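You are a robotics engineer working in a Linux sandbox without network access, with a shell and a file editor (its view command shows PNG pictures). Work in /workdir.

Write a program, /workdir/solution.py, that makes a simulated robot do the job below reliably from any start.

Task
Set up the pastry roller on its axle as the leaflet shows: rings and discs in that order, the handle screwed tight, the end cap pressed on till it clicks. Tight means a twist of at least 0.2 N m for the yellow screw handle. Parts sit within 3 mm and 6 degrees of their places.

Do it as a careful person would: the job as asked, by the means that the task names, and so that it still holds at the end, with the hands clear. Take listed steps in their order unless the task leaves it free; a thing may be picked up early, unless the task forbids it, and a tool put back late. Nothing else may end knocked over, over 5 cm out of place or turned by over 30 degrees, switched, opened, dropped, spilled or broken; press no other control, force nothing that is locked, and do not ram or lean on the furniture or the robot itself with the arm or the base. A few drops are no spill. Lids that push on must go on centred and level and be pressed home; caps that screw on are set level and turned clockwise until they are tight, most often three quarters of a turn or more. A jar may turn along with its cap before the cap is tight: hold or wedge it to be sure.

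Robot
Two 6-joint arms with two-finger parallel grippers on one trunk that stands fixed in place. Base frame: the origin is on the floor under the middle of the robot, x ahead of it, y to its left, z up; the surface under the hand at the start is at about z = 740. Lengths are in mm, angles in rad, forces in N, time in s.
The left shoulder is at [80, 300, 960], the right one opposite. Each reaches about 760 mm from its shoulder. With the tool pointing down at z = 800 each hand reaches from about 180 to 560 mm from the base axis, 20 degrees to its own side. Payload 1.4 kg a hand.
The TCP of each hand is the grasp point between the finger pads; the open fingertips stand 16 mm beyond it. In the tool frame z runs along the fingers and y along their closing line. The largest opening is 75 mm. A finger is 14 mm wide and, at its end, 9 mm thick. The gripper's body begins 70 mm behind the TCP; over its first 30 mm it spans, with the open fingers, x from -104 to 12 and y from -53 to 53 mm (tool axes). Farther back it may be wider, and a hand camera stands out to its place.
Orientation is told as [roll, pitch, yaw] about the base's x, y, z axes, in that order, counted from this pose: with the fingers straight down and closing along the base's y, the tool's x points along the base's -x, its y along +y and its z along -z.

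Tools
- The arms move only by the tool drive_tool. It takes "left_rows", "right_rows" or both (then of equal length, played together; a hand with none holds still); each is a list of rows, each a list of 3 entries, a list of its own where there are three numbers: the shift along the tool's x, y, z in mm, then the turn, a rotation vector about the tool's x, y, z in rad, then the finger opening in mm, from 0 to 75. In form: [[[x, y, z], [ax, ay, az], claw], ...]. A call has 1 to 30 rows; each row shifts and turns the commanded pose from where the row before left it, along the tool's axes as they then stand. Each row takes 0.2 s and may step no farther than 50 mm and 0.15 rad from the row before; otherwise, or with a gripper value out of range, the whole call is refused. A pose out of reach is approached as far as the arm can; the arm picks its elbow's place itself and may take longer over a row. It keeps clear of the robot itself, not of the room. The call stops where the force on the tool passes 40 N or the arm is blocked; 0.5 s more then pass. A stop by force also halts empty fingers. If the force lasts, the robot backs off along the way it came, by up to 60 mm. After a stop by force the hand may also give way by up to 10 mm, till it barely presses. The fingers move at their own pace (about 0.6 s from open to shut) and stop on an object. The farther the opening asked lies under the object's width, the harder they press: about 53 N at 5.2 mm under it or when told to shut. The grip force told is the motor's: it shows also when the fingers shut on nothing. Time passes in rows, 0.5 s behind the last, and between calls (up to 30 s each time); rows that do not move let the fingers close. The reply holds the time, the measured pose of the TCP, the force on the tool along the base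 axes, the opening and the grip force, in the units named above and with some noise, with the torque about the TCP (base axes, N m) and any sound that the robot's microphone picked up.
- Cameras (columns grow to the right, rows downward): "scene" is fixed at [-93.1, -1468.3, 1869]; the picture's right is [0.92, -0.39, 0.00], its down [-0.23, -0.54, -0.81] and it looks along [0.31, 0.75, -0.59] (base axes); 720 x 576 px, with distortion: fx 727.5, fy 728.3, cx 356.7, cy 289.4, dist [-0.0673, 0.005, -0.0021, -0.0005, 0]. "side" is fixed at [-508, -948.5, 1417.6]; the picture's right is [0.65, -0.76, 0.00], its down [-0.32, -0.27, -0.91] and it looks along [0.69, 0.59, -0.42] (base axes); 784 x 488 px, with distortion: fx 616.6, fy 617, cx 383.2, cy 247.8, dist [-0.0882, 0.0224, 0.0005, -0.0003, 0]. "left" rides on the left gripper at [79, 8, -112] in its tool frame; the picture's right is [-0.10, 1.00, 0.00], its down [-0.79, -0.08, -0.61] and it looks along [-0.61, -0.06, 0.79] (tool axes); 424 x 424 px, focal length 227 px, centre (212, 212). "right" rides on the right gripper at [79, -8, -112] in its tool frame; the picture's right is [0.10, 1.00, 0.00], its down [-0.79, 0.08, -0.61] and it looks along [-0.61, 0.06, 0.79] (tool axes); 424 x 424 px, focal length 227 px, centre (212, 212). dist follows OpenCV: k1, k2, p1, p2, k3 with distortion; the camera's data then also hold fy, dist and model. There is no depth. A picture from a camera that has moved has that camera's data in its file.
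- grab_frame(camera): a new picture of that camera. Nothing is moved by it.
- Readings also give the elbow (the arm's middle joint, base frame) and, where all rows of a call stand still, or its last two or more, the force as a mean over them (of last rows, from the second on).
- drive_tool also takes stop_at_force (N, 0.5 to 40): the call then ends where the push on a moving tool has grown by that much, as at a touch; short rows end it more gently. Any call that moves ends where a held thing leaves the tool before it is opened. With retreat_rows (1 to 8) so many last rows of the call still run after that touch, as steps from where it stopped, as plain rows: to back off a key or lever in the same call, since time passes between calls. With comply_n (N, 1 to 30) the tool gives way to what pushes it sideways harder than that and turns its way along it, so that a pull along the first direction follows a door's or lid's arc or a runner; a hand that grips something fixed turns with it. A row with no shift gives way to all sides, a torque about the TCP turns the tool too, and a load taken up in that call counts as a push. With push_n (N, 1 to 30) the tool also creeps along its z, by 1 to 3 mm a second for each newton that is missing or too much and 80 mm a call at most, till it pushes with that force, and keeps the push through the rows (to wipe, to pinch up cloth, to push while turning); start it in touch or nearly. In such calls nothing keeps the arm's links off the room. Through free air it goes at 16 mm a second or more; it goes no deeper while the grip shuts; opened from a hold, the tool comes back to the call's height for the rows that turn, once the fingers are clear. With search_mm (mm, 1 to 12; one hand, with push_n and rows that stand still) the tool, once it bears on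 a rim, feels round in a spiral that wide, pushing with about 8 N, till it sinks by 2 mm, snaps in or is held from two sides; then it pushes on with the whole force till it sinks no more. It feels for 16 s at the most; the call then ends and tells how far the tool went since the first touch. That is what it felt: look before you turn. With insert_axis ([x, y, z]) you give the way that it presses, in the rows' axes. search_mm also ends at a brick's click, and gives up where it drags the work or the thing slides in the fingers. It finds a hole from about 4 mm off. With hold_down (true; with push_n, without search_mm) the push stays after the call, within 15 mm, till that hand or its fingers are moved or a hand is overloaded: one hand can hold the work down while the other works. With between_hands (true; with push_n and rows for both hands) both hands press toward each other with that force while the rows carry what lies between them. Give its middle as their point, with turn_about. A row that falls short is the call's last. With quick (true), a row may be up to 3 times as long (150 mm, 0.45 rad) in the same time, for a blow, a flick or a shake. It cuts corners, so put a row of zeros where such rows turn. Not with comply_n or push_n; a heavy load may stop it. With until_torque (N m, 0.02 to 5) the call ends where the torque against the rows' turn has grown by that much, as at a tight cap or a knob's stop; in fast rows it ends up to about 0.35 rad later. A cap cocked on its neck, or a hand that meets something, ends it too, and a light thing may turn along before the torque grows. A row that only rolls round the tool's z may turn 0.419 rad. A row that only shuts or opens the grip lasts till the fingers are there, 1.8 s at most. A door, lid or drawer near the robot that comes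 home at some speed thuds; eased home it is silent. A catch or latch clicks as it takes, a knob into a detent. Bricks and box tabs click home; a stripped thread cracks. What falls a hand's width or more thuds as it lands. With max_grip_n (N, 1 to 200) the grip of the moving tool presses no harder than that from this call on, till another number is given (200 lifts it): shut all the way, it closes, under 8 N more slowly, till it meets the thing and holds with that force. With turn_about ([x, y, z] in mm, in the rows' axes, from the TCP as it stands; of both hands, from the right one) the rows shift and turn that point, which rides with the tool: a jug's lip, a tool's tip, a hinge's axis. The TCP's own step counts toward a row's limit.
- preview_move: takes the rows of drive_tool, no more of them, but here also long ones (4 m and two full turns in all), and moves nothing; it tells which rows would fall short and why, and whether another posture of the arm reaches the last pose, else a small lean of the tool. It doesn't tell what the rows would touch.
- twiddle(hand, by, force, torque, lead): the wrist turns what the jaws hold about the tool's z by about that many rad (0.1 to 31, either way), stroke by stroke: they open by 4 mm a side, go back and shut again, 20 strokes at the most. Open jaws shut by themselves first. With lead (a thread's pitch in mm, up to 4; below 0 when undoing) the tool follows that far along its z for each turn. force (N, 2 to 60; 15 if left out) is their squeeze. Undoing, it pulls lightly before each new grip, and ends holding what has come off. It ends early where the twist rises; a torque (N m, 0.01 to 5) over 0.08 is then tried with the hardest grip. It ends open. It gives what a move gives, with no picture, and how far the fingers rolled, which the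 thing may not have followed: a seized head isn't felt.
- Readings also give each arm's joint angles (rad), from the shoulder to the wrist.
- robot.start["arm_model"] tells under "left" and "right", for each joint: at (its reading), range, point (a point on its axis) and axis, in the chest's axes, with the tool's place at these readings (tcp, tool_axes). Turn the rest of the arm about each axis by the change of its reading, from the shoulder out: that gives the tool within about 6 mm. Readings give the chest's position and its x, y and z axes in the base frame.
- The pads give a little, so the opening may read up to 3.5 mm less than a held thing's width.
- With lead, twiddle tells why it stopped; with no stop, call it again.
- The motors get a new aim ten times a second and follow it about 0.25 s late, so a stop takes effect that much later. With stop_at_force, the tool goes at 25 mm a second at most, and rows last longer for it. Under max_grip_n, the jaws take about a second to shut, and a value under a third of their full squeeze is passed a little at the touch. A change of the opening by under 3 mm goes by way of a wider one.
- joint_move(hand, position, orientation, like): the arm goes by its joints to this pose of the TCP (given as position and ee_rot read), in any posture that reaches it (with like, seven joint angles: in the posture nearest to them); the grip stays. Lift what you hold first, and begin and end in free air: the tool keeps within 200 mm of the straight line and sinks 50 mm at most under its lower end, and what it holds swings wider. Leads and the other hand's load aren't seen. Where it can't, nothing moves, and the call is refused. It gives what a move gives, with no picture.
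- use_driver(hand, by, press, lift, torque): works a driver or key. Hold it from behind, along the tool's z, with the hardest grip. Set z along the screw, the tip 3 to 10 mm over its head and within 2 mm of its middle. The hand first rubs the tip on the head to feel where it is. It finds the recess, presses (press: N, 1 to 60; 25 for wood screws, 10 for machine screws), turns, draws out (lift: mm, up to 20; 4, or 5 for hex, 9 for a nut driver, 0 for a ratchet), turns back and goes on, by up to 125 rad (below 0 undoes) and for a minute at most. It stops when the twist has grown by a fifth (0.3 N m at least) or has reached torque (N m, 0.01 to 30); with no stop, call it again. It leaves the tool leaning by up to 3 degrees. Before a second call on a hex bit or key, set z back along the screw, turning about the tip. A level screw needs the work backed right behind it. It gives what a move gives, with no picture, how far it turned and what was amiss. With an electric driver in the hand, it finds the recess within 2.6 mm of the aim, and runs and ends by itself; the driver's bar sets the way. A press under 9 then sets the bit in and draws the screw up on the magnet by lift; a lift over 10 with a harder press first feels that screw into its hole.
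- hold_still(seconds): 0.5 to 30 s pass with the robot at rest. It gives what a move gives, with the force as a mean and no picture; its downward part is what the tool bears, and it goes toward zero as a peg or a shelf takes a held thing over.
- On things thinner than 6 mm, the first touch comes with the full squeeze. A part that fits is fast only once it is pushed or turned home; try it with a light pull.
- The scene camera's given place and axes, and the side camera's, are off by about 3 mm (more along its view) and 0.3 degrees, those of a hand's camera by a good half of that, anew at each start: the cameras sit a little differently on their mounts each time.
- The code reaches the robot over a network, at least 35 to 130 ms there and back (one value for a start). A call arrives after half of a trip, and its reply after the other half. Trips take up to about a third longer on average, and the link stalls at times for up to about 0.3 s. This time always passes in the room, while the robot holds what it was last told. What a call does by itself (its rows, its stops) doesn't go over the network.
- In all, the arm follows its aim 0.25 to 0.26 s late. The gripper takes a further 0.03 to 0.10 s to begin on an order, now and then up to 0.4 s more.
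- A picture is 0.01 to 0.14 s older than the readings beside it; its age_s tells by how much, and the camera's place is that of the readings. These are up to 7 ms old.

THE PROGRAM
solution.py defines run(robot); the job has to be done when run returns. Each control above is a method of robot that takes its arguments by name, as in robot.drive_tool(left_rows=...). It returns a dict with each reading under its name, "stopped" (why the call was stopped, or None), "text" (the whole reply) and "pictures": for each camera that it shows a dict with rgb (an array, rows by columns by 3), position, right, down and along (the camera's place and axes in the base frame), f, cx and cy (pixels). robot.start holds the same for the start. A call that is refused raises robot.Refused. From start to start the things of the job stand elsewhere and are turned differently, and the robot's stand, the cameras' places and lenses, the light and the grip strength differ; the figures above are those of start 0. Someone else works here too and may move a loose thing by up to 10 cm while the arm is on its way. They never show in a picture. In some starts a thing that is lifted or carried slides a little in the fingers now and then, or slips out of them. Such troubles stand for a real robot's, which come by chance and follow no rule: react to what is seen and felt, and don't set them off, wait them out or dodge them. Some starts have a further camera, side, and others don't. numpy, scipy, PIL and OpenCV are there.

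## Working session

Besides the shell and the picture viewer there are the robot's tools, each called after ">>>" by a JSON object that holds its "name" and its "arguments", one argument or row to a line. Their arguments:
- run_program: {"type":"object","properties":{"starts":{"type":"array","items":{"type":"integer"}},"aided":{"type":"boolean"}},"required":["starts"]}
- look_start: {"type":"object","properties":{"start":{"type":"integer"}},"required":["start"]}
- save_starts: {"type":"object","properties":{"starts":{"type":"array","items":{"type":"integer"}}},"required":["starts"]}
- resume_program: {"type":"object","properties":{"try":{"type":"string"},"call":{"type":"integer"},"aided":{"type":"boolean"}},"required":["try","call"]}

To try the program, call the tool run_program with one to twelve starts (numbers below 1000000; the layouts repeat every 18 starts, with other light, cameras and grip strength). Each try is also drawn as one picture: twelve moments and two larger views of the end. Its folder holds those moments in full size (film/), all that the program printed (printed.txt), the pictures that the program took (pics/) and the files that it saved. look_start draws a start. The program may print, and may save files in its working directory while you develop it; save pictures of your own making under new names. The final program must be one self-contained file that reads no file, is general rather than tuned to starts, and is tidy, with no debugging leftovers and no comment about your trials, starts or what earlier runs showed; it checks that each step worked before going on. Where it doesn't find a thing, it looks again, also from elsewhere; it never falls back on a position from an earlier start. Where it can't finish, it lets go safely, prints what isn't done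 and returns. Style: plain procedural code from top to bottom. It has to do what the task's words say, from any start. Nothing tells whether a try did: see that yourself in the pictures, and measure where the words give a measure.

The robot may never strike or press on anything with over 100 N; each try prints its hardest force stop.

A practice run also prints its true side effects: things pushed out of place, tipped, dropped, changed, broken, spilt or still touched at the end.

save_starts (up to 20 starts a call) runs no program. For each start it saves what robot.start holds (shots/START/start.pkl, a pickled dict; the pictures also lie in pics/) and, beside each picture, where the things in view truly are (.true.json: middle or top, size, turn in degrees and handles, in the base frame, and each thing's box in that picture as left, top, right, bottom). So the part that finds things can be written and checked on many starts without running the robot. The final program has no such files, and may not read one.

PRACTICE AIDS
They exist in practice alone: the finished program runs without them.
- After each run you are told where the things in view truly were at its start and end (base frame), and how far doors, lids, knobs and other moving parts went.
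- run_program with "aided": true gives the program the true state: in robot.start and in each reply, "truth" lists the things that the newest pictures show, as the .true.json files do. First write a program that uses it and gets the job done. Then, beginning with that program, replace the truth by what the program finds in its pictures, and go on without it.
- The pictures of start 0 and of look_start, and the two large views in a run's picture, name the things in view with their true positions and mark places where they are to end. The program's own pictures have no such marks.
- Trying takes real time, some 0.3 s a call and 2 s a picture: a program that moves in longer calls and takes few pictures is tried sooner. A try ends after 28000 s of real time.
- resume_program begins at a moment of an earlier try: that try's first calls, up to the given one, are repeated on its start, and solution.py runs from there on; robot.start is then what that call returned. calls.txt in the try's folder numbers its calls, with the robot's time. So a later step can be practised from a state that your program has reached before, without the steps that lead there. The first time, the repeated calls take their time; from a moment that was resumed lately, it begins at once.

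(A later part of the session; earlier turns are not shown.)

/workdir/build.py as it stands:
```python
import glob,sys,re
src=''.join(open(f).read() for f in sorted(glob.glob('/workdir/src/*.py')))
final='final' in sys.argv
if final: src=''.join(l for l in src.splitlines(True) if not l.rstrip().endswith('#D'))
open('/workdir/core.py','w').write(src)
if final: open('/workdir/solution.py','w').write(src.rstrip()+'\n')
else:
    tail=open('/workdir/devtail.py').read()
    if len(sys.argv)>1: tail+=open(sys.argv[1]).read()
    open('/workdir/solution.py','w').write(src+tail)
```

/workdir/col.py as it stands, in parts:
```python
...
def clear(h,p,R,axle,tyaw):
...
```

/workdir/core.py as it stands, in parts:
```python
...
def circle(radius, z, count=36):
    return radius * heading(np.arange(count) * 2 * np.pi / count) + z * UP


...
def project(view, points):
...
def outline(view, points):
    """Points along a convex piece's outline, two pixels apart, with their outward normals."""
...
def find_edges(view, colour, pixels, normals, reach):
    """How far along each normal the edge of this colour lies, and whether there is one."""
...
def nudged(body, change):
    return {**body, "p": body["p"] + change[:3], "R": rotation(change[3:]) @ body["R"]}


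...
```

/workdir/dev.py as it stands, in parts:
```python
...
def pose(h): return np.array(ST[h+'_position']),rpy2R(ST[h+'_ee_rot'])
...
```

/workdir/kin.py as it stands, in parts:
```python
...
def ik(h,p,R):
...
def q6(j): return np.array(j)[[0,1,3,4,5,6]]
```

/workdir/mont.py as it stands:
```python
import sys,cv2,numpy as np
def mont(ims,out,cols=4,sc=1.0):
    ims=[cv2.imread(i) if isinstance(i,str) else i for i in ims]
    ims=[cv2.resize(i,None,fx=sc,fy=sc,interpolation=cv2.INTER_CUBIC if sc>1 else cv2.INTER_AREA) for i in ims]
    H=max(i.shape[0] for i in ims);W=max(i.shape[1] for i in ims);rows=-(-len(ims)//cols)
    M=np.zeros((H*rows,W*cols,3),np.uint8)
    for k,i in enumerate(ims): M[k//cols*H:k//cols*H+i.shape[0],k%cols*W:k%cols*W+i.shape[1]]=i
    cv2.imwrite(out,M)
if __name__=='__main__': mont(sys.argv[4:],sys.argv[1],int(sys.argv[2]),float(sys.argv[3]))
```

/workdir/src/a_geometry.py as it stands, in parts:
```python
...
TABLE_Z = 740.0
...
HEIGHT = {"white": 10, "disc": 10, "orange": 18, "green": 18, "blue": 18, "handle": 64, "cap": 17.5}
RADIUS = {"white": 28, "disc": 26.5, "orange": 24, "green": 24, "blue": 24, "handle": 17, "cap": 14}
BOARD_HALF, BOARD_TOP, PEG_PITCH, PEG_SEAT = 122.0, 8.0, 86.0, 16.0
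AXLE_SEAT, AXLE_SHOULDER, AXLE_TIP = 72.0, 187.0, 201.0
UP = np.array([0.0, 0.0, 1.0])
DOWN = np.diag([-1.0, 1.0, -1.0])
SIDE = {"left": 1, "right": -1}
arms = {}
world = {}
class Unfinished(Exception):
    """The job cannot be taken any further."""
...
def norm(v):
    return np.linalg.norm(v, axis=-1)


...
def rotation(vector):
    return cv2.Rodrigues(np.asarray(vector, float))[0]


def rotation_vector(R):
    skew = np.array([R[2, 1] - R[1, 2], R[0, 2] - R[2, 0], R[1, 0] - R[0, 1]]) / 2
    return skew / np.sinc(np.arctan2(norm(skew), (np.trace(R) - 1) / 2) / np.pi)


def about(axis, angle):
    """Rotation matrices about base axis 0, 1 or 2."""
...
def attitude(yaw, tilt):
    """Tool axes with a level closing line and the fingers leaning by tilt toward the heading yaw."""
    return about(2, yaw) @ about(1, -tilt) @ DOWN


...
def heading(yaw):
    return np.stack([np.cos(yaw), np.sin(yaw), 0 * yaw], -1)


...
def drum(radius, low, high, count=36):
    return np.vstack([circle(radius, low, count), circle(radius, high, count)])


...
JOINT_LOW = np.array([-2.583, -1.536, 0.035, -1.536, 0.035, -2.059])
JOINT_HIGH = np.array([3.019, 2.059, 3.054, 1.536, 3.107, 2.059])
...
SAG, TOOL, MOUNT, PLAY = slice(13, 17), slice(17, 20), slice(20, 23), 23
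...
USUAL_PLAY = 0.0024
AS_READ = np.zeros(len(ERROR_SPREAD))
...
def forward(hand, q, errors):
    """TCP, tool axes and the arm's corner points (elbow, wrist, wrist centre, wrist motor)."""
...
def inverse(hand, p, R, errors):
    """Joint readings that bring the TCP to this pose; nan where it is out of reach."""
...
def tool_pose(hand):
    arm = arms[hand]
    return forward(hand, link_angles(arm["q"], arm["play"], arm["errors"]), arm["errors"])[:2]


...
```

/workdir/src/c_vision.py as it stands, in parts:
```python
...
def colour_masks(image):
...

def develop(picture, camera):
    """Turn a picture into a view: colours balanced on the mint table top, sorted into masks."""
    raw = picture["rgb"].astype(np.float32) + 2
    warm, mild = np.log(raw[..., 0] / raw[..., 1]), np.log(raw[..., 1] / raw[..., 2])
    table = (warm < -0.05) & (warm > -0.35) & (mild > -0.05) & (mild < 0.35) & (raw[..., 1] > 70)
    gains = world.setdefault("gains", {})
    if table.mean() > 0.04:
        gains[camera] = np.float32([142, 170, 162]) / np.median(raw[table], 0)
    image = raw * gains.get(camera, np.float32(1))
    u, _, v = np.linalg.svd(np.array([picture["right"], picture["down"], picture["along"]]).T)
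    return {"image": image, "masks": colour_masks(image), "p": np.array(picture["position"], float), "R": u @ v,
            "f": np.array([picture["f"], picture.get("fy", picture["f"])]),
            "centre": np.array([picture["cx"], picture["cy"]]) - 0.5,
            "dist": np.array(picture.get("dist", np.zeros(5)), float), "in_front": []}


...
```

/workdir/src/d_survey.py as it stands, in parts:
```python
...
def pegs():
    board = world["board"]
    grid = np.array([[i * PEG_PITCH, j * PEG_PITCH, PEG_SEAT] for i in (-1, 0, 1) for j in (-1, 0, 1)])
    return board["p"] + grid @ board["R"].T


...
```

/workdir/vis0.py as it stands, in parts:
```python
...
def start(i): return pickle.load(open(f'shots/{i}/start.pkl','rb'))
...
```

```bash
cd /workdir; python3 mont.py v/a.png 3 1.2 runs/003_start0/pics/0{05,08,12,14,16,19,21,23,27}_right.png; cat runs/003_start0/solution.py | tail -30; cat runs/004_start0/solution.py | tail -40
```

```text
import sys,os,time
sys.path.insert(0,'/workdir')
from dev import *
def run(robot):
    print(os.getcwd())
    init(robot);h='right'
    t=time.time()
    r=go(h,[300,-380,1020],tool(0,0));print(time.time()-t,list(r['pictures']),r['text'])
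    for i in range(3): go(h,CMD[h][0])
    t=time.time();r=pic('right');print(time.time()-t,r['text'])
    yaw=np.arctan2(-132,328)
    go(h,[350,-415,1000],tool(yaw,0.5));pic(h);pic('scene');pic('side')
    go(h,[388,-432,975],tool(yaw,0.5));pic(h)
    go(h,[388,-432,975],tool(yaw,0.5),g=0);pic(h)
    go(h,[388,-432,975],tool(yaw,0.0),g=75);pic(h)
    go(h,[400,-300,975],tool(0,0.0));pic(h)
    go(h,[407,-227,850],tool(0.2,0.0));pic(h)
    go(h,[407,-227,800],tool(0.2,0.0));pic(h);pic('side')
    go(h,[407,-227,800],tool(0.2,0.5));pic(h);pic('side')
    for i in range(2): go(h,CMD[h][0])
    for i in range(4): go(h,CMD[h][0]+[1,0,0])
    for i in range(4): go(h,CMD[h][0]+[0,1,0])
    for i in range(4): go(h,CMD[h][0]+[0,0,1])
    save()
import sys,os,time,json
sys.path.insert(0,'/workdir')
from dev import *
from col import *
def run(robot):
    init(robot)
    T=robot.start['truth'];T=T['things'] if isinstance(T,dict) else T
    D=[t for t in T if 'disc' in t['name']];bc=np.array(D[1]['centre'])
    tyaw=np.radians(45 if D[0]['yaw']>-70 else 0)
    axle=np.array([t['centre'] for t in T if 'axle' in t['name']][0])
    rng=np.random.default_rng(int(bc[0]))
    def park(h):
        az=SIDE[h]*0.9;p=np.array([60+230*np.cos(az),300*SIDE[h]+230*np.sin(az),1060])
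        p0,R0=CMD[h]
        if p0[2]<1000: go(h,[p0[0],p0[1],1000])
        go(h,p,tool(az,0.2),step=45)
    park('left');park('right');pic('scene');pic('side')
    for h in(['right','left'] if bc[1]>0 else ['right']):
        n=0
        for it in range(20000):
            tgt=bc+[*rng.uniform(-60,60,2),0]
            p=bc+[*rng.uniform(-200,120,2),rng.uniform(70,290)]
            az=np.arctan2(p[1]-300*SIDE[h],p[0]-60)
            R=tool(az+rng.uniform(-1.1,1.1),rng.uniform(-0.1,0.85))
            C=p+R@[79,8*SIDE[h],-112];d=R.T@(tgt-C);d/=np.linalg.norm(d)
            if not(0.45<d[2] and abs(d[1])<0.3 and -0.5<d[0]<0.0): continue
            p0,R0=CMD[h];w=logR(R0.T@R)
            if min(clear(h,p0+(p-p0)*t,R0@rv(w*t),axle,tyaw) for t in np.linspace(1,0.15,10))<25: continue
            go(h,p,R,step=40,still=2);pic(h);n+=1
            if n==(26 if bc[1]>0 else 40): break
        park(h)
    save()
```

View /workdir/v/a.png

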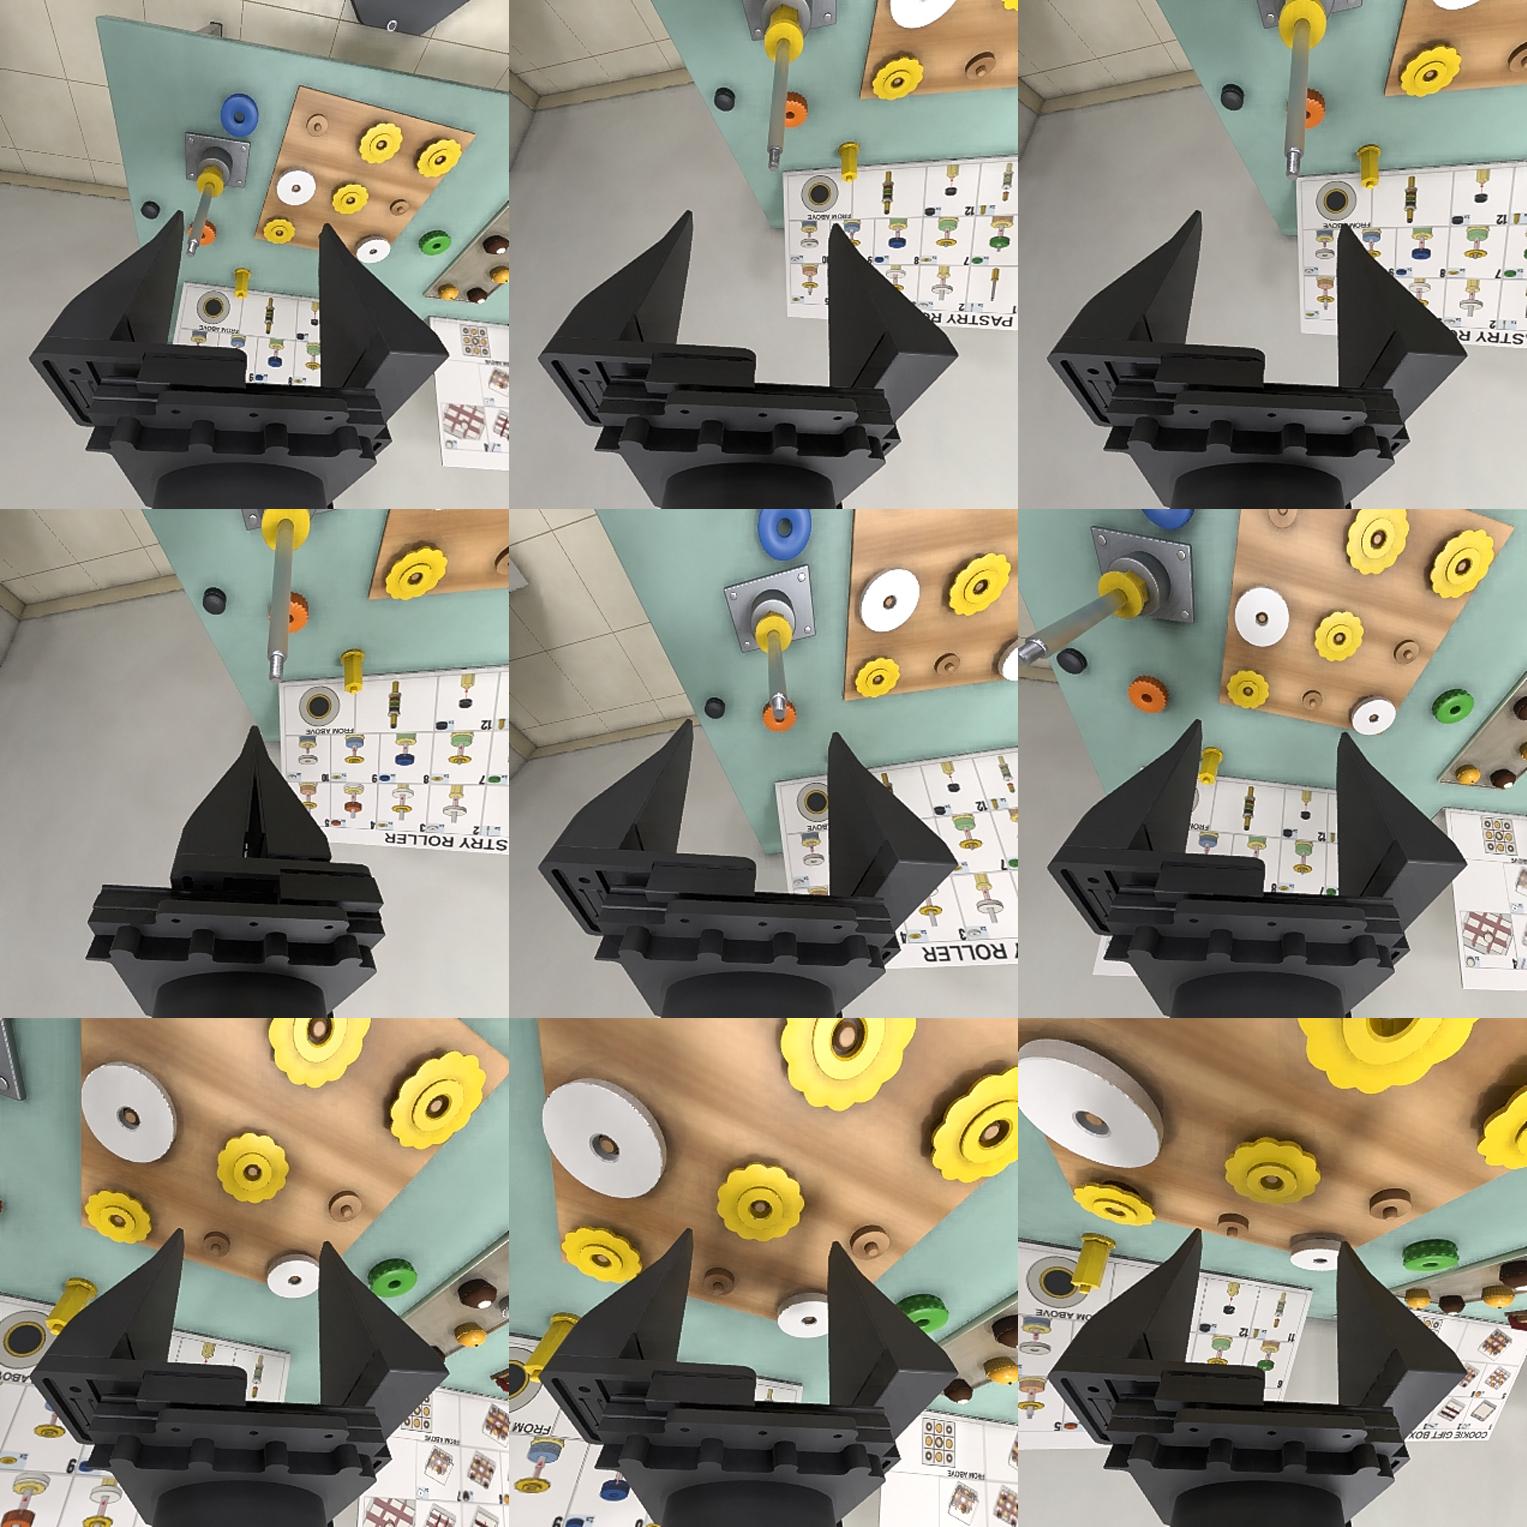

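```bash
cd /workdir; tail -32 runs/005_start2/solution.py; cat > t5.py <<'E'
from kin import *
import pickle
np.set_printoptions(suppress=True,linewidth=200,precision=1)
L=pickle.load(open('runs/005_start2/log.pkl','rb'))
prev=None;n=0
for d in L:
    if d['tag']=='pic' or 'right' not in d['cmd']: continue
    qc=ik('right',*d['cmd']['right']);q=q6(d['right_joint angles'])
    if qc is None: continue
    if prev is not None and n<46: print(n,'dcmd',(qc-prev[0])*1000,'dq',(q-prev[1])*1000,'lag',(qc-q)*1000)
    prev=(qc,q);n+=1
print(n)
E
python3 t5.py
```

```text
import sys,os,time,json
sys.path.insert(0,'/workdir')
from dev import *
def run(robot):
    init(robot);h='right'
    p=np.array([500,-130,1000.]);R=tool(0.4,0.55)
    go(h,[330,-130,1040],tool(0.4,0.3));go(h,p,R);q0=ik(h,p,R)
    def step(d,tag,still=0):
        go(h,*fk(h,q0+np.array(d)/1000),still=still);say(tag,np.array(d)[1],np.round((ik(h,*pose(h))-q0)*1000,1).tolist(),ST[h+'_wrist_force'])
    for d in list(range(0,31,3))+list(range(27,-22,-3))+[-21,-21]: step([d]*6,'#')
    for k in range(3):
      for a in (25,-25):
        step([a]*6,'#big',1)
    # decaying dither
    for k in range(2):
      for amp in (1.0,1.5):
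        step([30*(-1)**k]*6,'#away',1)
        dl=np.array([4,11,11,7,8,7.5])*amp;rows=[];p0,R0=CMD[h]
        for a in (2.2,-2,1.8,-1.6,1.45,-1.3,1.15,-1,0.85,-0.7,0):
            p1,R1=fk(h,q0+a*dl/1000);rows+=rows_to(p0,R0,p1,R1,75,50);p0,R0=p1,R1
        CMD[h]=(p0,R0);note(robot.drive_tool(right_rows=rows),'d');say('#dith',amp,np.round((ik(h,*pose(h))-q0)*1000,1).tolist(),pose(h)[0]-p)
    r=robot.preview_move(right_rows=rows_to(*CMD[h],np.array([200,-100,800.]),tool(0.4,0.55),75,100,1));say(r['text']);say([k for k in r])
    save()
1 dcmd [-200.6  346.4 -223.3 -376.7  -67.  -188.1] dq [-190.  325. -218. -370.  -51. -189.] lag [ -5.    9.8  -8.4 -13.5  -7.5  -8.8]
2 dcmd [-0.  0. -0.  0.  0. -0.] dq [0. 0. 0. 0. 0. 0.] lag [ -5.    9.8  -8.4 -13.5  -7.5  -8.8]
3 dcmd [3. 3. 3. 3. 3. 3.] dq [ 0. -2.  2. -9.  0.  0.] lag [-2.  14.8 -7.4 -1.5 -4.5 -5.8]
4 dcmd [3. 3. 3. 3. 3. 3.] dq [ 2.  5. -2.  0.  0.  2.] lag [-1.  12.8 -2.4  1.5 -1.5 -4.8]
5 dcmd [3. 3. 3. 3. 3. 3.] dq [ 3.  4.  0.  0.  4. -2.] lag [-1.  11.8  0.6  4.5 -2.5  0.2]
6 dcmd [3. 3. 3. 3. 3. 3.] dq [0. 7. 0. 6. 0. 0.] lag [2.  7.8 3.6 1.5 0.5 3.2]
7 dcmd [3. 3. 3. 3. 3. 3.] dq [0. 2. 2. 5. 0. 0.] lag [ 5.   8.8  4.6 -0.5  3.5  6.2]
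8 dcmd [3. 3. 3. 3. 3. 3.] dq [ 5.  1.  7. -2.  2.  4.] lag [ 3.  10.8  0.6  4.5  4.5  5.2]
9 dcmd [3. 3. 3. 3. 3. 3.] dq [4. 6. 2. 9. 3. 5.] lag [ 2.   7.8  1.6 -1.5  4.5  3.2]
10 dcmd [3. 3. 3. 3. 3. 3.] dq [0. 3. 0. 0. 0. 0.] lag [5.  7.8 4.6 1.5 7.5 6.2]
11 dcmd [3. 3. 3. 3. 3. 3.] dq [3. 0. 7. 0. 4. 5.] lag [ 5.  10.8  0.6  4.5  6.5  4.2]
12 dcmd [3. 3. 3. 3. 3. 3.] dq [4. 5. 0. 5. 0. 4.] lag [4.  8.8 3.6 2.5 9.5 3.2]
13 dcmd [-3. -3. -3. -3. -3. -3.] dq [0. 0. 0. 0. 0. 0.] lag [ 1.   5.8  0.6 -0.5  6.5  0.2]
14 dcmd [-3. -3. -3. -3. -3. -3.] dq [ 0.  0. -6.  2.  1.  0.] lag [-2.   2.8  3.6 -5.5  2.5 -2.8]
15 dcmd [-3. -3. -3. -3. -3. -3.] dq [-4.  0.  0. -4. -1.  0.] lag [-1.  -0.2  0.6 -4.5  0.5 -5.8]
16 dcmd [-3. -3. -3. -3. -3. -3.] dq [-1. -1. -1.  0.  0.  0.] lag [-3.  -2.2 -1.4 -7.5 -2.5 -8.8]
17 dcmd [-3. -3. -3. -3. -3. -3.] dq [-2.  0. -4. -3.  0. -7.] lag [-4.  -5.2 -0.4 -7.5 -5.5 -4.8]
18 dcmd [-3. -3. -3. -3. -3. -3.] dq [-2.  1. -2. -4. -2.  0.] lag [-5.  -9.2 -1.4 -6.5 -6.5 -7.8]
19 dcmd [-3. -3. -3. -3. -3. -3.] dq [-3. -1. -1. -5. -4. -7.] lag [ -5.  -11.2  -3.4  -4.5  -5.5  -3.8]
20 dcmd [-3. -3. -3. -3. -3. -3.] dq [-2. -2. -2. -3.  0.  0.] lag [ -6.  -12.2  -4.4  -4.5  -8.5  -6.8]
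21 dcmd [-3. -3. -3. -3. -3. -3.] dq [-2.  0. -4. -2. -1. -4.] lag [ -7.  -15.2  -3.4  -5.5 -10.5  -5.8]
22 dcmd [-3. -3. -3. -3. -3. -3.] dq [-5. -5. -1. -4. -7. -5.] lag [ -5.  -13.2  -5.4  -4.5  -6.5  -3.8]
23 dcmd [-3. -3. -3. -3. -3. -3.] dq [ 0.  0. -4. -1.  1.  2.] lag [ -8.  -16.2  -4.4  -6.5 -10.5  -8.8]
24 dcmd [-3. -3. -3. -3. -3. -3.] dq [-7. -4. -5. -4. -3. -7.] lag [ -4.  -15.2  -2.4  -5.5 -10.5  -4.8]
25 dcmd [-3. -3. -3. -3. -3. -3.] dq [-2. -2. -2.  0. -4. -4.] lag [ -5.  -16.2  -3.4  -8.5  -9.5  -3.8]
26 dcmd [-3. -3. -3. -3. -3. -3.] dq [-7. -5. -2. -7. -7.  0.] lag [ -1.  -14.2  -4.4  -4.5  -5.5  -6.8]
27 dcmd [-3. -3. -3. -3. -3. -3.] dq [ 0.  0. -7.  0. -1. -3.] lag [ -4.  -17.2  -0.4  -7.5  -7.5  -6.8]
28 dcmd [-3. -3. -3. -3. -3. -3.] dq [-1. -2.  2. -5. -2. -6.] lag [ -6.  -18.2  -5.4  -5.5  -8.5  -3.8]
29 dcmd [-3. -3. -3. -3. -3. -3.] dq [-4. -1. -9.  2. -4. -5.] lag [ -5.  -20.2   0.6 -10.5  -7.5  -1.8]
30 dcmd [0. 0. 0. 0. 0. 0.] dq [0. 0. 0. 0. 2. 0.] lag [ -5.  -20.2   0.6 -10.5  -9.5  -1.8]
31 dcmd [0. 0. 0. 0. 0. 0.] dq [0. 0. 0. 0. 0. 0.] lag [ -5.  -20.2   0.6 -10.5  -9.5  -1.8]
32 dcmd [46. 46. 46. 46. 46. 46.] dq [37. 12. 34. 28. 28. 35.] lag [ 4.  13.8 12.6  7.5  8.5  9.2]
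33 dcmd [-50. -50. -50. -50. -50. -50.] dq [-42. -19. -21. -37. -37. -37.] lag [ -4.  -17.2 -16.4  -5.5  -4.5  -3.8]
34 dcmd [50. 50. 50. 50. 50. 50.] dq [45. 15. 28. 33. 42. 41.] lag [ 1.  17.8  5.6 11.5  3.5  5.2]
35 dcmd [-50. -50. -50. -50. -50. -50.] dq [-45. -14. -34. -30. -40. -37.] lag [ -4.  -18.2 -10.4  -8.5  -6.5  -7.8]
36 dcmd [50. 50. 50. 50. 50. 50.] dq [45. 21. 30. 34. 40. 38.] lag [ 1.  10.8  9.6  7.5  3.5  4.2]
37 dcmd [-50. -50. -50. -50. -50. -50.] dq [-45. -19. -30. -34. -38. -38.] lag [ -4.  -20.2 -10.4  -8.5  -8.5  -7.8]
38 dcmd [55. 55. 55. 55. 55. 55.] dq [50. 23. 37. 41. 44. 42.] lag [ 1.  11.8  7.6  5.5  2.5  5.2]
39 dcmd [-30. -30. -30. -30. -30. -30.] dq [-27. -12. -28. -21. -25. -23.] lag [-2.  -6.2  5.6 -3.5 -2.5 -1.8]
40 dcmd [30. 30. 30. 30. 30. 30.] dq [27. 10. 26. 22. 25. 23.] lag [ 1.  13.8  9.6  4.5  2.5  5.2]
41 dcmd [-30. -30. -30. -30. -30. -30.] dq [-29. -16. -28. -22. -27. -25.] lag [ 0.  -0.2  7.6 -3.5 -0.5  0.2]
42 dcmd [-30. -30. -30. -30. -30. -30.] dq [-26.  -7. -21. -20. -24. -28.] lag [ -4.  -23.2  -1.4 -13.5  -6.5  -1.8]
43 dcmd [30. 30. 30. 30. 30. 30.] dq [26. 18. 21. 27. 24. 28.] lag [  0.  -11.2   7.6 -10.5  -0.5   0.2]
44 dcmd [-30. -30. -30. -30. -30. -30.] dq [-25. -19. -21. -25. -21. -24.] lag [ -5.  -22.2  -1.4 -15.5  -9.5  -5.8]
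45 dcmd [30. 30. 30. 30. 30. 30.] dq [25. 10. 23. 21. 21. 24.] lag [ 0.  -2.2  5.6 -6.5 -0.5  0.2]
46
```

```bash
cd /workdir; python3 - <<'E'
import pickle,numpy as np
np.set_printoptions(suppress=True,linewidth=200,precision=4)
s=pickle.load(open('shots/3/start.pkl','rb'))
print([k for k in s]); m=s['arm_model']['right']; print({k:v for k,v in m.items() if k!='joints'} if isinstance(m,dict) else m)
c=s['pictures']['right']; print({k:v for k,v in c.items() if k!='rgb'}); print(s['right_position'],s['right_ee_rot'],s['right_joint angles'])
print(s['chest position'],s['chest axes'])
E
grep -n "def \|camera" cal3.py | head -20
```

```text
['stopped', 'text', 'clock', 'left_position', 'left_ee_rot', 'left_wrist_force', 'left_ft_torque', 'left_width', 'left_gripper_force', 'left_joint angles', 'left_elbow', 'right_position', 'right_ee_rot', 'right_wrist_force', 'right_ft_torque', 'right_width', 'right_gripper_force', 'right_joint angles', 'right_elbow', 'chest position', 'chest axes', 'pictures', 'arm_model']
{'at': [0.49306, 0.19635, 0.0, 1.46485, 1.49854, 1.56259, 0.47839], 'range': [[-2.58309, 3.01942], [-1.53589, 2.05949], [0.0, 0.0], [0.03491, 3.05433], [-1.53589, 1.53589], [0.03491, 3.10669], [-2.05949, 2.05949]], 'point': [[60.0, -300.0, -40.9], [77.6, -290.5, 0.0], [77.6, -290.5, 0.0], [123.0, -266.1, 258.9], [342.7, -148.1, 296.6], [376.3, -130.0, 221.9], [340.8, -148.8, 187.3]], 'axis': [[0.0, 0.0, 1.0], [-0.4734, 0.8809, 0.0], [0.0, 0.0, 0.0], [-0.4734, 0.8809, 0.0], [-0.4734, 0.8809, 0.0], [-0.8807, -0.4733, 0.0181], [-0.0198, -0.0013, -0.9998]], 'slides': [False, False, False, False, False, False, False], 'tcp': [294.2, -149.6, 57.2], 'tool_axes': [[-0.9997, -0.0146, 0.0198], [-0.0146, 0.9999, -0.0011], [-0.0198, -0.0013, -0.9998]]}
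{'position': array([ 216.9, -158.2, 1130.7]), 'right': array([-0.1144,  0.9935,  0.0001]), 'down': array([0.7974, 0.0917, 0.5964]), 'along': array([ 0.5925,  0.0683, -0.8027]), 'f': 227.0, 'cx': 212.0, 'cy': 212.0, 'age_s': 0.047}
[294.5, -149.4, 1017.3] [-0.002, 0.019, 0.016] [0.494, 0.195, 0.0, 1.464, 1.499, 1.562, 0.478]
[0.1, -0.0, 960.1] [[1.0, 0.0004, 0.0], [-0.0004, 1.0, 0.0], [0.0, 0.0, 1.0]]
```

```bash
cd /workdir; cat > src/b_motion.py <<'E'

# ---------------------------------------------------------------- moving

FRICTION_LAG = np.array([3.4, 11, 7, 6, 6.5, 6]) / 1000


def meet_arm(start, hand):
    """Set up an arm's state from the first readings."""
    roll, pitch, yaw = start[hand + "_ee_rot"]
    R, picture = about(2, yaw) @ about(1, pitch) @ about(0, roll) @ DOWN, start["pictures"][hand]
    q = np.delete(start[hand + "_joint angles"], 2)
    arms[hand] = {"q": q, "aim": q, "lag": np.zeros(6), "bias": np.zeros(6), "play": 0.0, "errors": AS_READ,
                  "claw": 75.0, "width": start[hand + "_width"], "held": None, "sightings": [],
                  "camera": ((picture["position"] - np.array(start[hand + "_position"])) @ R, R.T @ axes_of(picture))}


def note(hand, reply, path=None):
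    """Take in the readings after a move that went along this path of joint angles."""
    arm, q = arms[hand], np.delete(reply[hand + "_joint angles"], 2)
    swings = [q[0]] if path is None else path[:, 0] + np.linspace(1, 0, len(path), False)[::-1] * (q[0] - path[-1, 0])
    for step in np.diff([arm["q"][0], *swings]):
        arm["play"] = np.clip(arm["play"] + step / USUAL_PLAY, -1, 1)
    arm.update(q=q, width=reply[hand + "_width"], force=np.array(reply[hand + "_wrist_force"]),
               torque=np.array(reply[hand + "_ft_torque"]))
    return reply


def follow(robot, hand, path, free=True, **options):
    """Drive through these joint angles, one row each, with each aim leading by the joint's friction."""
    arm, aims = arms[hand], [arms[hand]["aim"]]
    for step, q in zip(np.diff([arm["q"], *path], axis=0), path):
        arm["lag"] = arm["lag"] + (np.sign(step) * FRICTION_LAG - arm["lag"]) * (1 - np.exp(-abs(step) / 0.0015))
        aims.append(q + arm["bias"] + arm["lag"])
    p, R, _ = forward(hand, np.array(aims), AS_READ)
    rows = [[((p[i + 1] - p[i]) @ R[i]).tolist(), rotation_vector(R[i].T @ R[i + 1]).tolist(), float(arm["claw"])]
            for i in range(len(path))]
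    for first in range(0, len(rows), 30):
        reply = robot.drive_tool(**{hand + "_rows": rows[first:first + 30]}, **options)
        note(hand, reply, None if reply["stopped"] else path[first:first + 30])
        if reply["stopped"] or "push_n" in options:
            arm.update(aim=arm["q"], lag=np.zeros(6), bias=np.zeros(6))
            return reply
    arm["aim"] = aims[-1]
    if free:
        arm["bias"] = arm["bias"] + 0.6 * np.clip(path[-1] - arm["q"], -0.02, 0.02)
    return reply


def eased(hand, first, last):
    """Joint angles from one posture to another, starting and ending gently."""
    p, R, _ = forward(hand, np.linspace(first, last, 9), AS_READ)
    turn = max(norm(rotation_vector(R[i].T @ R[i + 1])) for i in range(8))
    count = int(8 * max(norm(np.diff(p, axis=0)).max() / 26, turn / 0.075)) + 2
    return first + (last - first) * (0.5 - 0.5 * np.cos(np.arange(1, count + 1) * np.pi / count))[:, None]


def glide(robot, hand, p, R=None, step=12.0, **options):
    """Move the TCP in a straight line."""
    p0, R0 = tool_pose(hand)
    turn = np.zeros(3) if R is None else rotation_vector(R @ R0.T)
    count = int(max(norm(p - p0) / step, norm(turn) / 0.06)) + 1
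    shares = np.arange(1, count + 1) / count
    path = inverse(hand, p0 + shares[:, None] * (p - p0), np.array([rotation(s * turn) @ R0 for s in shares]),
                   arms[hand]["errors"])
    if np.isnan(path).any():
        raise Unfinished("a move is out of reach")
    play = arms[hand]["play"] + (path[-1, 0] - arms[hand]["q"][0]) / (USUAL_PLAY / 2)
    path[:, 0] += np.clip(play, -1, 1) * (USUAL_PLAY + arms[hand]["errors"][PLAY])
    return follow(robot, hand, path, **options)


def settle(robot, hand, p, R, across=0.8, upright=1.2):
    """Correct for the joints' friction until the TCP rests at this pose."""
    for _ in range(8):
        miss = tool_pose(hand)[0] - p
        say("   settle", miss)  #D
        if norm(miss[:2]) < across and abs(miss[2]) < upright:
            break
        glide(robot, hand, p, R)


def set_claw(robot, hand, opening, force=200):
    arms[hand]["claw"] = opening
    rows = [[[0, 0, 0], [0, 0, 0], float(opening)]] * 2
    return note(hand, robot.drive_tool(**{hand + "_rows": rows}, max_grip_n=force))


# ---------------------------------------------------------------- keeping clear

SHELF = np.array([[-70, -425, 790], [170, 425, 850]])


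def hand_balls(hand, opening):
    """The gripper and its camera as balls (x, y, z, radius) in the tool frame; the first 16 are the fingertips."""
    rows = [(11.5, -2.5, 2.5, 9, 2), (4, -7, 2.5, 9, 3), (-5, -13, 2.5, 11, 3), (-18, -24, 3, 14, 3),
            (-33, -34, 3, 18, 3), (-48, -48, 2, 22, 4), (-64, -94, 2, 24, 6)]
    balls = [[x, side * (opening + thick) / 2, z, thick / 2 + 0.5]
             for z, low, high, thick, count in rows for x in np.linspace(low, high, count) for side in (-1, 1)]
    balls += [[x, y, -87, 18] for x in np.linspace(-88, -4, 4) for y in np.linspace(-38, 38, 4)]
    balls += [[-44, 0, z, 33] for z in (-120, -150)] + [[x, 8 * SIDE[hand], -112, 11] for x in (15, 40)]
    return np.array(balls + [[79, 8 * SIDE[hand], -112, 20]], float)


def arm_balls(hand, q, opening, held=None):
    """Centres and radii of balls that cover the hand, what it holds, the wrist and the forearm."""
    p, R, (elbow, wrist, centre, motor) = forward(hand, q, arms[hand]["errors"])
    balls = hand_balls(hand, opening)
    if held:
        rim = RADIUS[held["kind"]] - 8
        points = held["p"] + drum(rim, 6, max(6, HEIGHT[held["kind"]] - 6), 6) @ held["R"].T
        balls = np.vstack([balls, np.c_[points, np.full(len(points), 8)]])
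    links = [wrist + share * (elbow - wrist) for share in (0, 0.2, 0.4, 0.6)] + [centre, motor, (centre + wrist) / 2]
    centres = np.concatenate([p[..., None, :] + balls[:, :3] @ np.swapaxes(R, -1, -2), np.stack(links, -2)], -2)
    return centres, np.r_[balls[:, 3], [38] * len(links)]


def posts(skip=None):
    """What stands on the table as upright cylinders: x, y, radius, top."""
    found = [[*part["p"][:2], RADIUS[part["kind"]], part["p"][2] + HEIGHT[part["kind"]] + 25 * norm(part["R"][:2, 2])]
             for part in world["parts"] + world["stack"] if part is not skip]
    found += [[*peg[:2], 12, peg[2] + 7] for peg in pegs()]
    if "axle" in world:
        x, y, z = world["axle"]["p"]
        found += [[x, y, 55, z + 10], [x, y, 25, z + 42], [x, y, 17, z + AXLE_SEAT], [x, y, 6, z + AXLE_TIP]]
    else:
        found += [[*world["board"]["p"][:2], 400, TABLE_Z + AXLE_TIP]]
    return np.array(found)


def outside(excess):
    return norm(np.maximum(excess, 0)) + np.minimum(excess.max(-1), 0)


def clearance(hand, q, opening, held=None, skip=None, floor=TABLE_Z):
    """Least room between the arm in these postures and all else; far below zero where a joint is near its limit."""
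    reachable = ((q > JOINT_LOW + 0.06) & (q < JOINT_HIGH - 0.06)).all(-1) & (q[..., 2] > 0.45)
    result = np.full(reachable.shape, -99.0)
    centres, radii = arm_balls(hand, q[reachable], opening, held)
    height = centres[..., 2]
    room = height - floor + 20 * (np.arange(len(radii)) < 16) * (floor == TABLE_Z)
    room = np.minimum(room, outside(np.maximum(SHELF[0] - centres, centres - SHELF[1])) - 8)
    on_board = abs((centres - world["board"]["p"]) @ world["board"]["R"]) - [BOARD_HALF, BOARD_HALF, BOARD_TOP]
    room = np.minimum(room, outside(on_board) + 10 * (on_board[..., :2].max(-1) < 0) * (np.arange(len(radii)) < 16))
    room = np.minimum(room, np.maximum(before_leaflet(centres), height - TABLE_Z - 270))
    room = np.minimum(room, norm(centres[..., :2] - [60, 300 * SIDE[hand]]) - 75 + np.maximum(height - 1010, 0))
    for x, y, radius, top in posts(skip):
        aside, above = np.hypot(centres[..., 0] - x, centres[..., 1] - y) - radius, height - top
        room = np.minimum(room, np.hypot(np.maximum(aside, 0), np.maximum(above, 0)))
    other = "left" if hand == "right" else "right"
    for point in forward(other, arms[other]["q"], AS_READ)[2]:
        room = np.minimum(room, norm(centres - point) - 110)
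    result[reachable] = (room - radii).min(-1)
    return result


def travel(robot, hand, goal):
    """Go to a posture by the shortest of several ways that keeps clear of everything."""
    arm = arms[hand]
    margin = 22 if len(arm["sightings"]) > 2 else 50

    def room(q):
        return clearance(hand, q, arm["width"], arm["held"], floor=TABLE_Z + 1)

    def detours(q):
        p, R, _ = forward(hand, q, arm["errors"])
        outward = heading(-SIDE[hand] * q[0])
        places = [p + up * UP - back * outward for up in (0, 40, 90, 160, 240) for back in (0, 50, 110, 180, 260)]
        options = inverse(hand, np.array(places), np.array([R] * len(places)), arm["errors"])
        return [q] + [option for option, free in zip(options[1:], room(options[1:])) if free > margin]

    def length(first, last):
        return norm((last - first) * [450, 400, 350, 150, 120, 80])

    verdicts, ends = {}, [(q, room(q[None])[0]) for q in (arm["q"], goal)]

    def passable(first, last):
        key = (first.tobytes(), last.tobytes())
        if key not in verdicts:
            way = np.linspace(first, last, int(length(first, last) / 14) + 2)
            needed = np.min([0 * way[:, 0] + margin] + [free - 3 + 0.12 * length(q, way) for q, free in ends], 0)
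            verdicts[key] = (room(way) >= needed).all()
        return verdicts[key]

    ways = [[arm["q"], a, b, goal] for a in detours(arm["q"]) for b in detours(goal)]
    for way in sorted(ways, key=lambda way: sum(map(length, way, way[1:]))):
        legs = [(first, last) for first, last in zip(way, way[1:]) if first is not last]
        if all(passable(*leg) for leg in legs):
            say("  travel", hand, len(legs), forward(hand, goal, arm["errors"])[0])  #D
            reply = follow(robot, hand, np.vstack([eased(hand, *leg) for leg in legs] + [goal]))
            return not reply["stopped"]
    say("  no way", hand, ends, forward(hand, goal, arm["errors"])[0])  #D
    return False


def park(robot, hand):
    """Swing an arm out to its own side, clear of the work and of the fixed cameras' view."""
    yaw = 0.8 * SIDE[hand]
    p = np.array([60, 300 * SIDE[hand], 1070]) + 220 * heading(np.float64(yaw))
    return travel(robot, hand, inverse(hand, p, attitude(yaw, 0.2), AS_READ))

E
python3 - <<'E'
import re
s=open('/workdir/src/c_vision.py').read()
s=s.replace('''def develop(picture, camera):''','''def axes_of(picture):
    u, _, v = np.linalg.svd(np.array([picture["right"], picture["down"], picture["along"]]).T)
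    return u @ v


def develop(picture, camera):''')
s=s.replace('''    u, _, v = np.linalg.svd(np.array([picture["right"], picture["down"], picture["along"]]).T)
    return {"image": image, "masks": colour_masks(image), "p": np.array(picture["position"], float), "R": u @ v,
            "f": np''','''    return {"image": image, "masks": colour_masks(image), "p": np.array(picture["position"], float),
            "R": axes_of(picture), "f": np''')
open('/workdir/src/c_vision.py','w').write(s)
E
```

```text
(no output)
```

```bash
cd /workdir; python3 build.py; cat > t6.py <<'E'
from core import *
import pickle
np.set_printoptions(suppress=True,linewidth=200,precision=2)
tiles=[]
for i in (0,3,8):
  s=pickle.load(open(f'shots/{i}/start.pkl','rb'))
  for h in ('right','left'):
    meet_arm(s,h);v=develop(s['pictures'][h],h);v['p'],v['R']=arms[h]['camera']
    print(i,h,v['p'],s[h+'_width'])
    im=cv2.resize(np.clip(s['pictures'][h]['rgb'][160:260,120:310,::-1]*1.6,0,255).astype('uint8'),None,fx=4,fy=4,interpolation=cv2.INTER_CUBIC)
    for sd in(-1,1):
        for z in (16,10,0,-10,-20):
          for x,y,c in((7,37.5,(0,0,255)),(-7,37.5,(0,255,0)),(7,46.5,(255,0,0))):
            u=(project(v,np.array([x,sd*y,z]))-[120,160]+.5)*4;cv2.circle(im,tuple(int(a) for a in u),2,c,-1)
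    tiles.append(im)
cv2.imwrite('v/a.png',np.vstack([np.hstack(tiles[i:i+2]) for i in(0,2,4)]))
E
python3 t6.py
```

```text
0 right [  78.93   -8.98 -112.13] 74.9
0 left [  79.06    8.54 -112.05] 75.0
3 right [  79.87   -7.78 -111.89] 74.8
3 left [  78.07    7.78 -112.11] 75.0
8 right [  79.28   -6.65 -112.14] 74.7
8 left [  78.81    7.32 -112.18] 74.8
```

View /workdir/v/a.png

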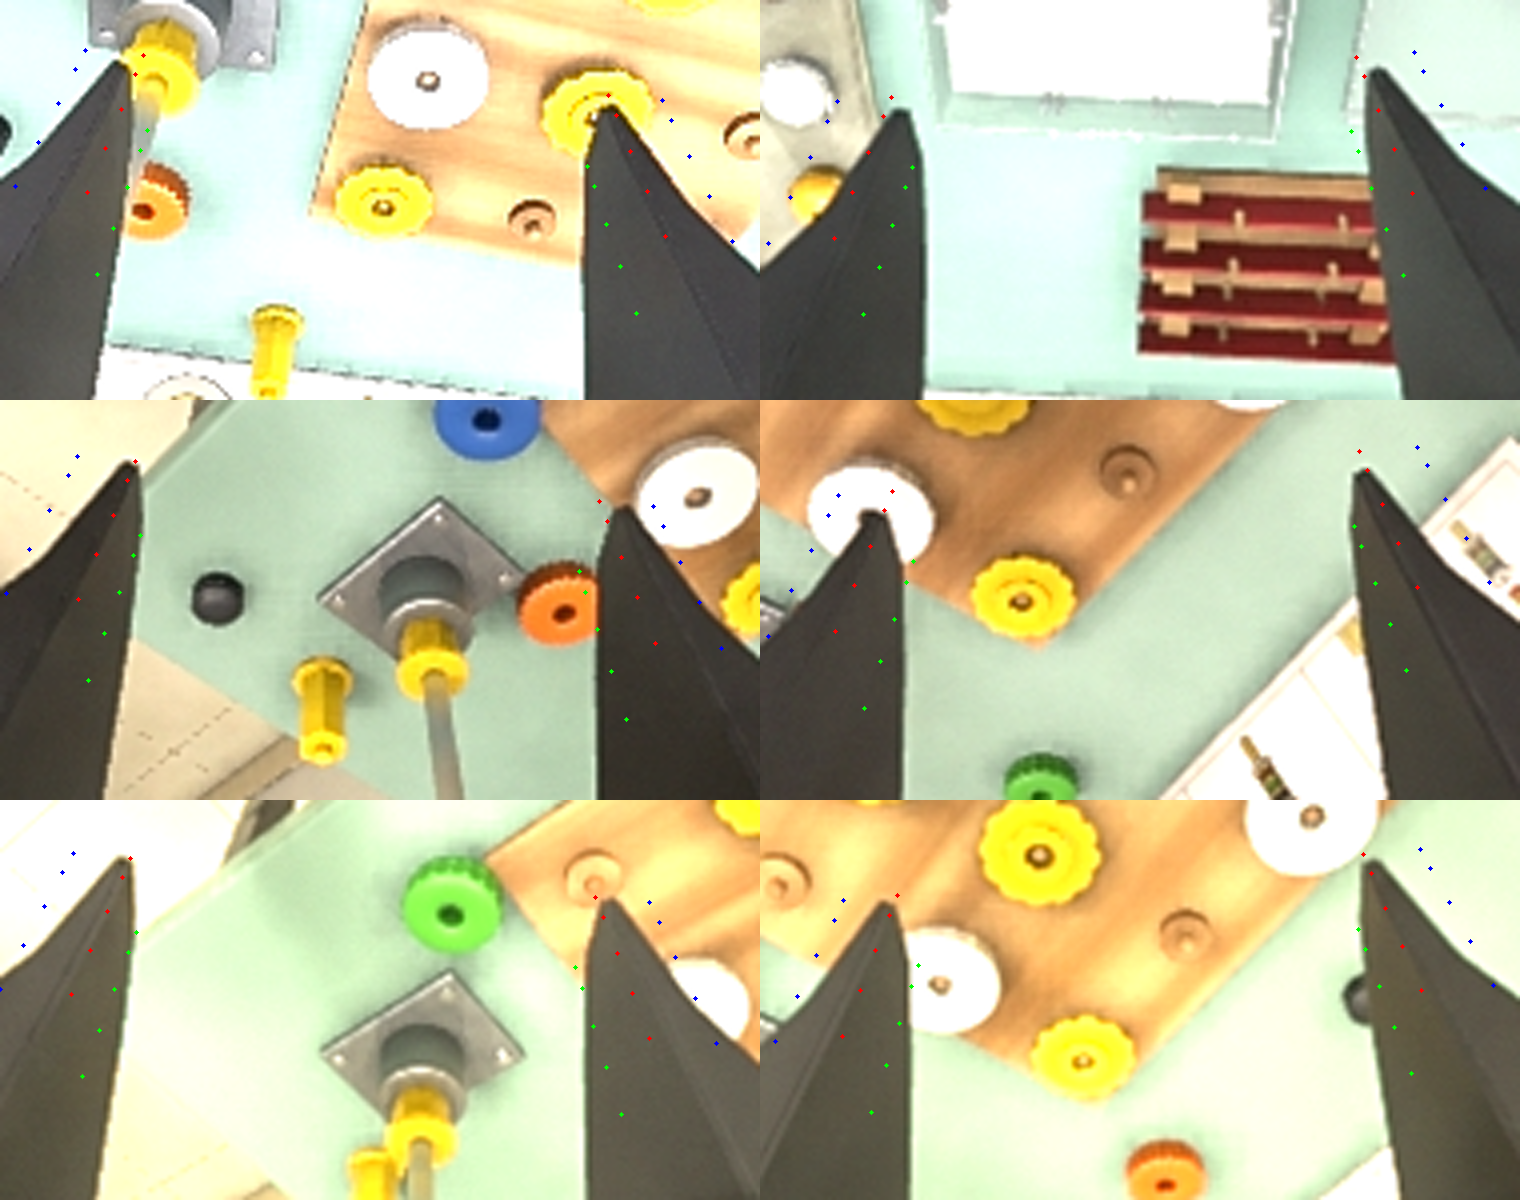

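```bash
cd /workdir; cat > t7.py <<'E'
from core import *
import pickle
np.set_printoptions(suppress=True,linewidth=200,precision=2)
V=[]
for i in range(18):
  s=pickle.load(open(f'shots/{i}/start.pkl','rb'));world.clear()
  for h in ('right','left'):
    meet_arm(s,h);v=develop(s['pictures'][h],h);v['p'],v['R']=arms[h]['camera'];V.append(v)
def shape(a,sd):
    x1,y1,x2,z2,x3,y3,x4,x5=a
    c=np.array([[x1,0,14.5],[x1,y1,14.5],[x2,0,z2],[x3,y3,-12],[x4,0,-12],[x3,0,-12]])
    return (c+[0,37.5,0])*[1,sd,1]
a=np.array([5,2.5,-5,12,7,10,-25,0.]);S=np.zeros((len(V),6))
for reach in(7,5,3,2,2):
    E=[]
    for v,sft in zip(V,S):
        w=nudged(v,sft);e=[]
        for sd in(-1,1):
            X,n=outline(w,shape(a,sd));u=project(w,X);o,f=find_edges(w,'black',u,n,reach);f&=X[:,2]>-10
            e.append((u+o[:,None]*n)[f])
        E.append(e)
    def res1(a,k,sft):
        w=nudged(V[k],sft);r=[]
        for sd,e in zip((-1,1),E[k]):
            u=project(w,shape(a,sd));H=u[cv2.convexHull(u.astype('f4'),returnPoints=False).ravel()];d=np.roll(H,-1,0)-H;n=d[:,::-1]*[1,-1]/norm(d)[:,None]
            r.append(((e[:,None]-H)*n).sum(-1).max(1))
        return np.r_[np.concatenate(r)/0.3,sft/[1.8,1.8,1.8,.003,.003,.003]]
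    for it in range(4):
        S=np.array([least_squares(lambda s:res1(a,k,s),S[k],loss='soft_l1',x_scale=[1,1,1,.002,.002,.002],max_nfev=6).x for k in range(len(V))])
        S[:,0]-=S[:,0].mean();S[:,2]-=S[:,2].mean()
        a=least_squares(lambda b:np.concatenate([res1(b,k,S[k]) for k in range(len(V))]+[(b-a)/5]),a,loss='soft_l1',max_nfev=8).x
    print(reach,a,np.median(abs(np.concatenate([res1(a,k,S[k]) for k in range(len(V))])))*.3,S.mean(0)[:3],S.std(0)[:3],flush=True)
for k in(0,16,17,30,31): print(k//2,k%2,S[k,:3])
E
time python3 t7.py; tail -25 cal3.py
```

```text
7 [  6.5    2.46  -5.05  15.22   5.19   8.39 -27.     0.  ] 0.11671575044395355 [0. 0. 0.] [1.63 1.03 1.37]
5 [  6.52   2.44  -5.09  15.35   6.77   7.   -26.72   0.  ] 0.11271015545454294 [-0. -0. -0.] [1.59 1.   1.39]
3 [  6.5    2.49  -5.07  15.37   7.09   6.71 -26.75   0.  ] 0.11336034356673613 [-0.   -0.02  0.  ] [1.59 1.02 1.37]
2 [  6.5    2.48  -5.03  15.43   7.14   6.66 -26.76   0.  ] 0.11208806618936062 [-0.   -0.02  0.  ] [1.59 1.01 1.37]
2 [  6.52   2.47  -5.04  15.42   7.15   6.66 -26.74   0.  ] 0.11094922761390144 [ 0.   -0.01  0.  ] [1.59 1.01 1.37]
0 0 [-0.7   1.75  1.3 ]
8 0 [-1.48 -0.54  0.28]
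8 1 [-0.59  0.18  0.62]
15 0 [-1.7  -1.3  -0.75]
15 1 [-0.11  0.45  0.44]
from cal2 import *
PR=dict(off=0.05,trot=0.005,ttr=2.5,btr=20,brot=0.02,len=3,grav=0.003,back=0.002,gain=0.005,gs=0.003,sin=0.005,sin2=0.003)
base=['off','trot','ttr','btr']
for s,h in[(0,'right'),(8,'right'),(8,'left'),(15,'right'),(15,'left')]:
    D=prep(s,h);print('==',s,h,len(D))
    for ex in([],['brot'],['len'],['grav'],['back'],['gain'],['sin2'],['back','grav'],['back','grav','gain'],['back','grav','brot','len']):
        terms=base+ex;A=[];y=[]
        for d in D:
            # express at the board, where the fit is well determined
            B=np.array(truth(s)[3]['centre'])-d['C'];S=np.eye(6);S[:3,3:]=np.array([[0,B[2],-B[1]],[-B[2],0,B[0]],[B[1],-B[0],0]])
            W=np.diag([1/.5]*3+[1/0.0025]*3)@S
            A.append(W@np.hstack(cols(h,d,terms)));y.append(W@d['x'])
        sz=[c.shape[1] for c in cols(h,D[0],terms)];pr=np.concatenate([[PR[t]]*n for t,n in zip(terms,sz)])
        A=np.vstack(A)*pr;y=np.concatenate(y);H=A.T@A+np.eye(len(pr));k=np.linalg.solve(H,A.T@y)
        r=(y-A@k).reshape(-1,6);print(ex,r.std(0)*[.5,.5,.5,.143,.143,.143],'ev %.0f'%((r**2).sum()+k@k+np.linalg.slogdet(H)[1]))
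    k=np.split(k*pr,np.cumsum(sz)[:-1]);print({t:v*(1 if t in('ttr','btr','len') else 57.3) for t,v in zip(terms,k)})
real	0m22.106s
user	0m27.091s
sys	0m2.120s
```

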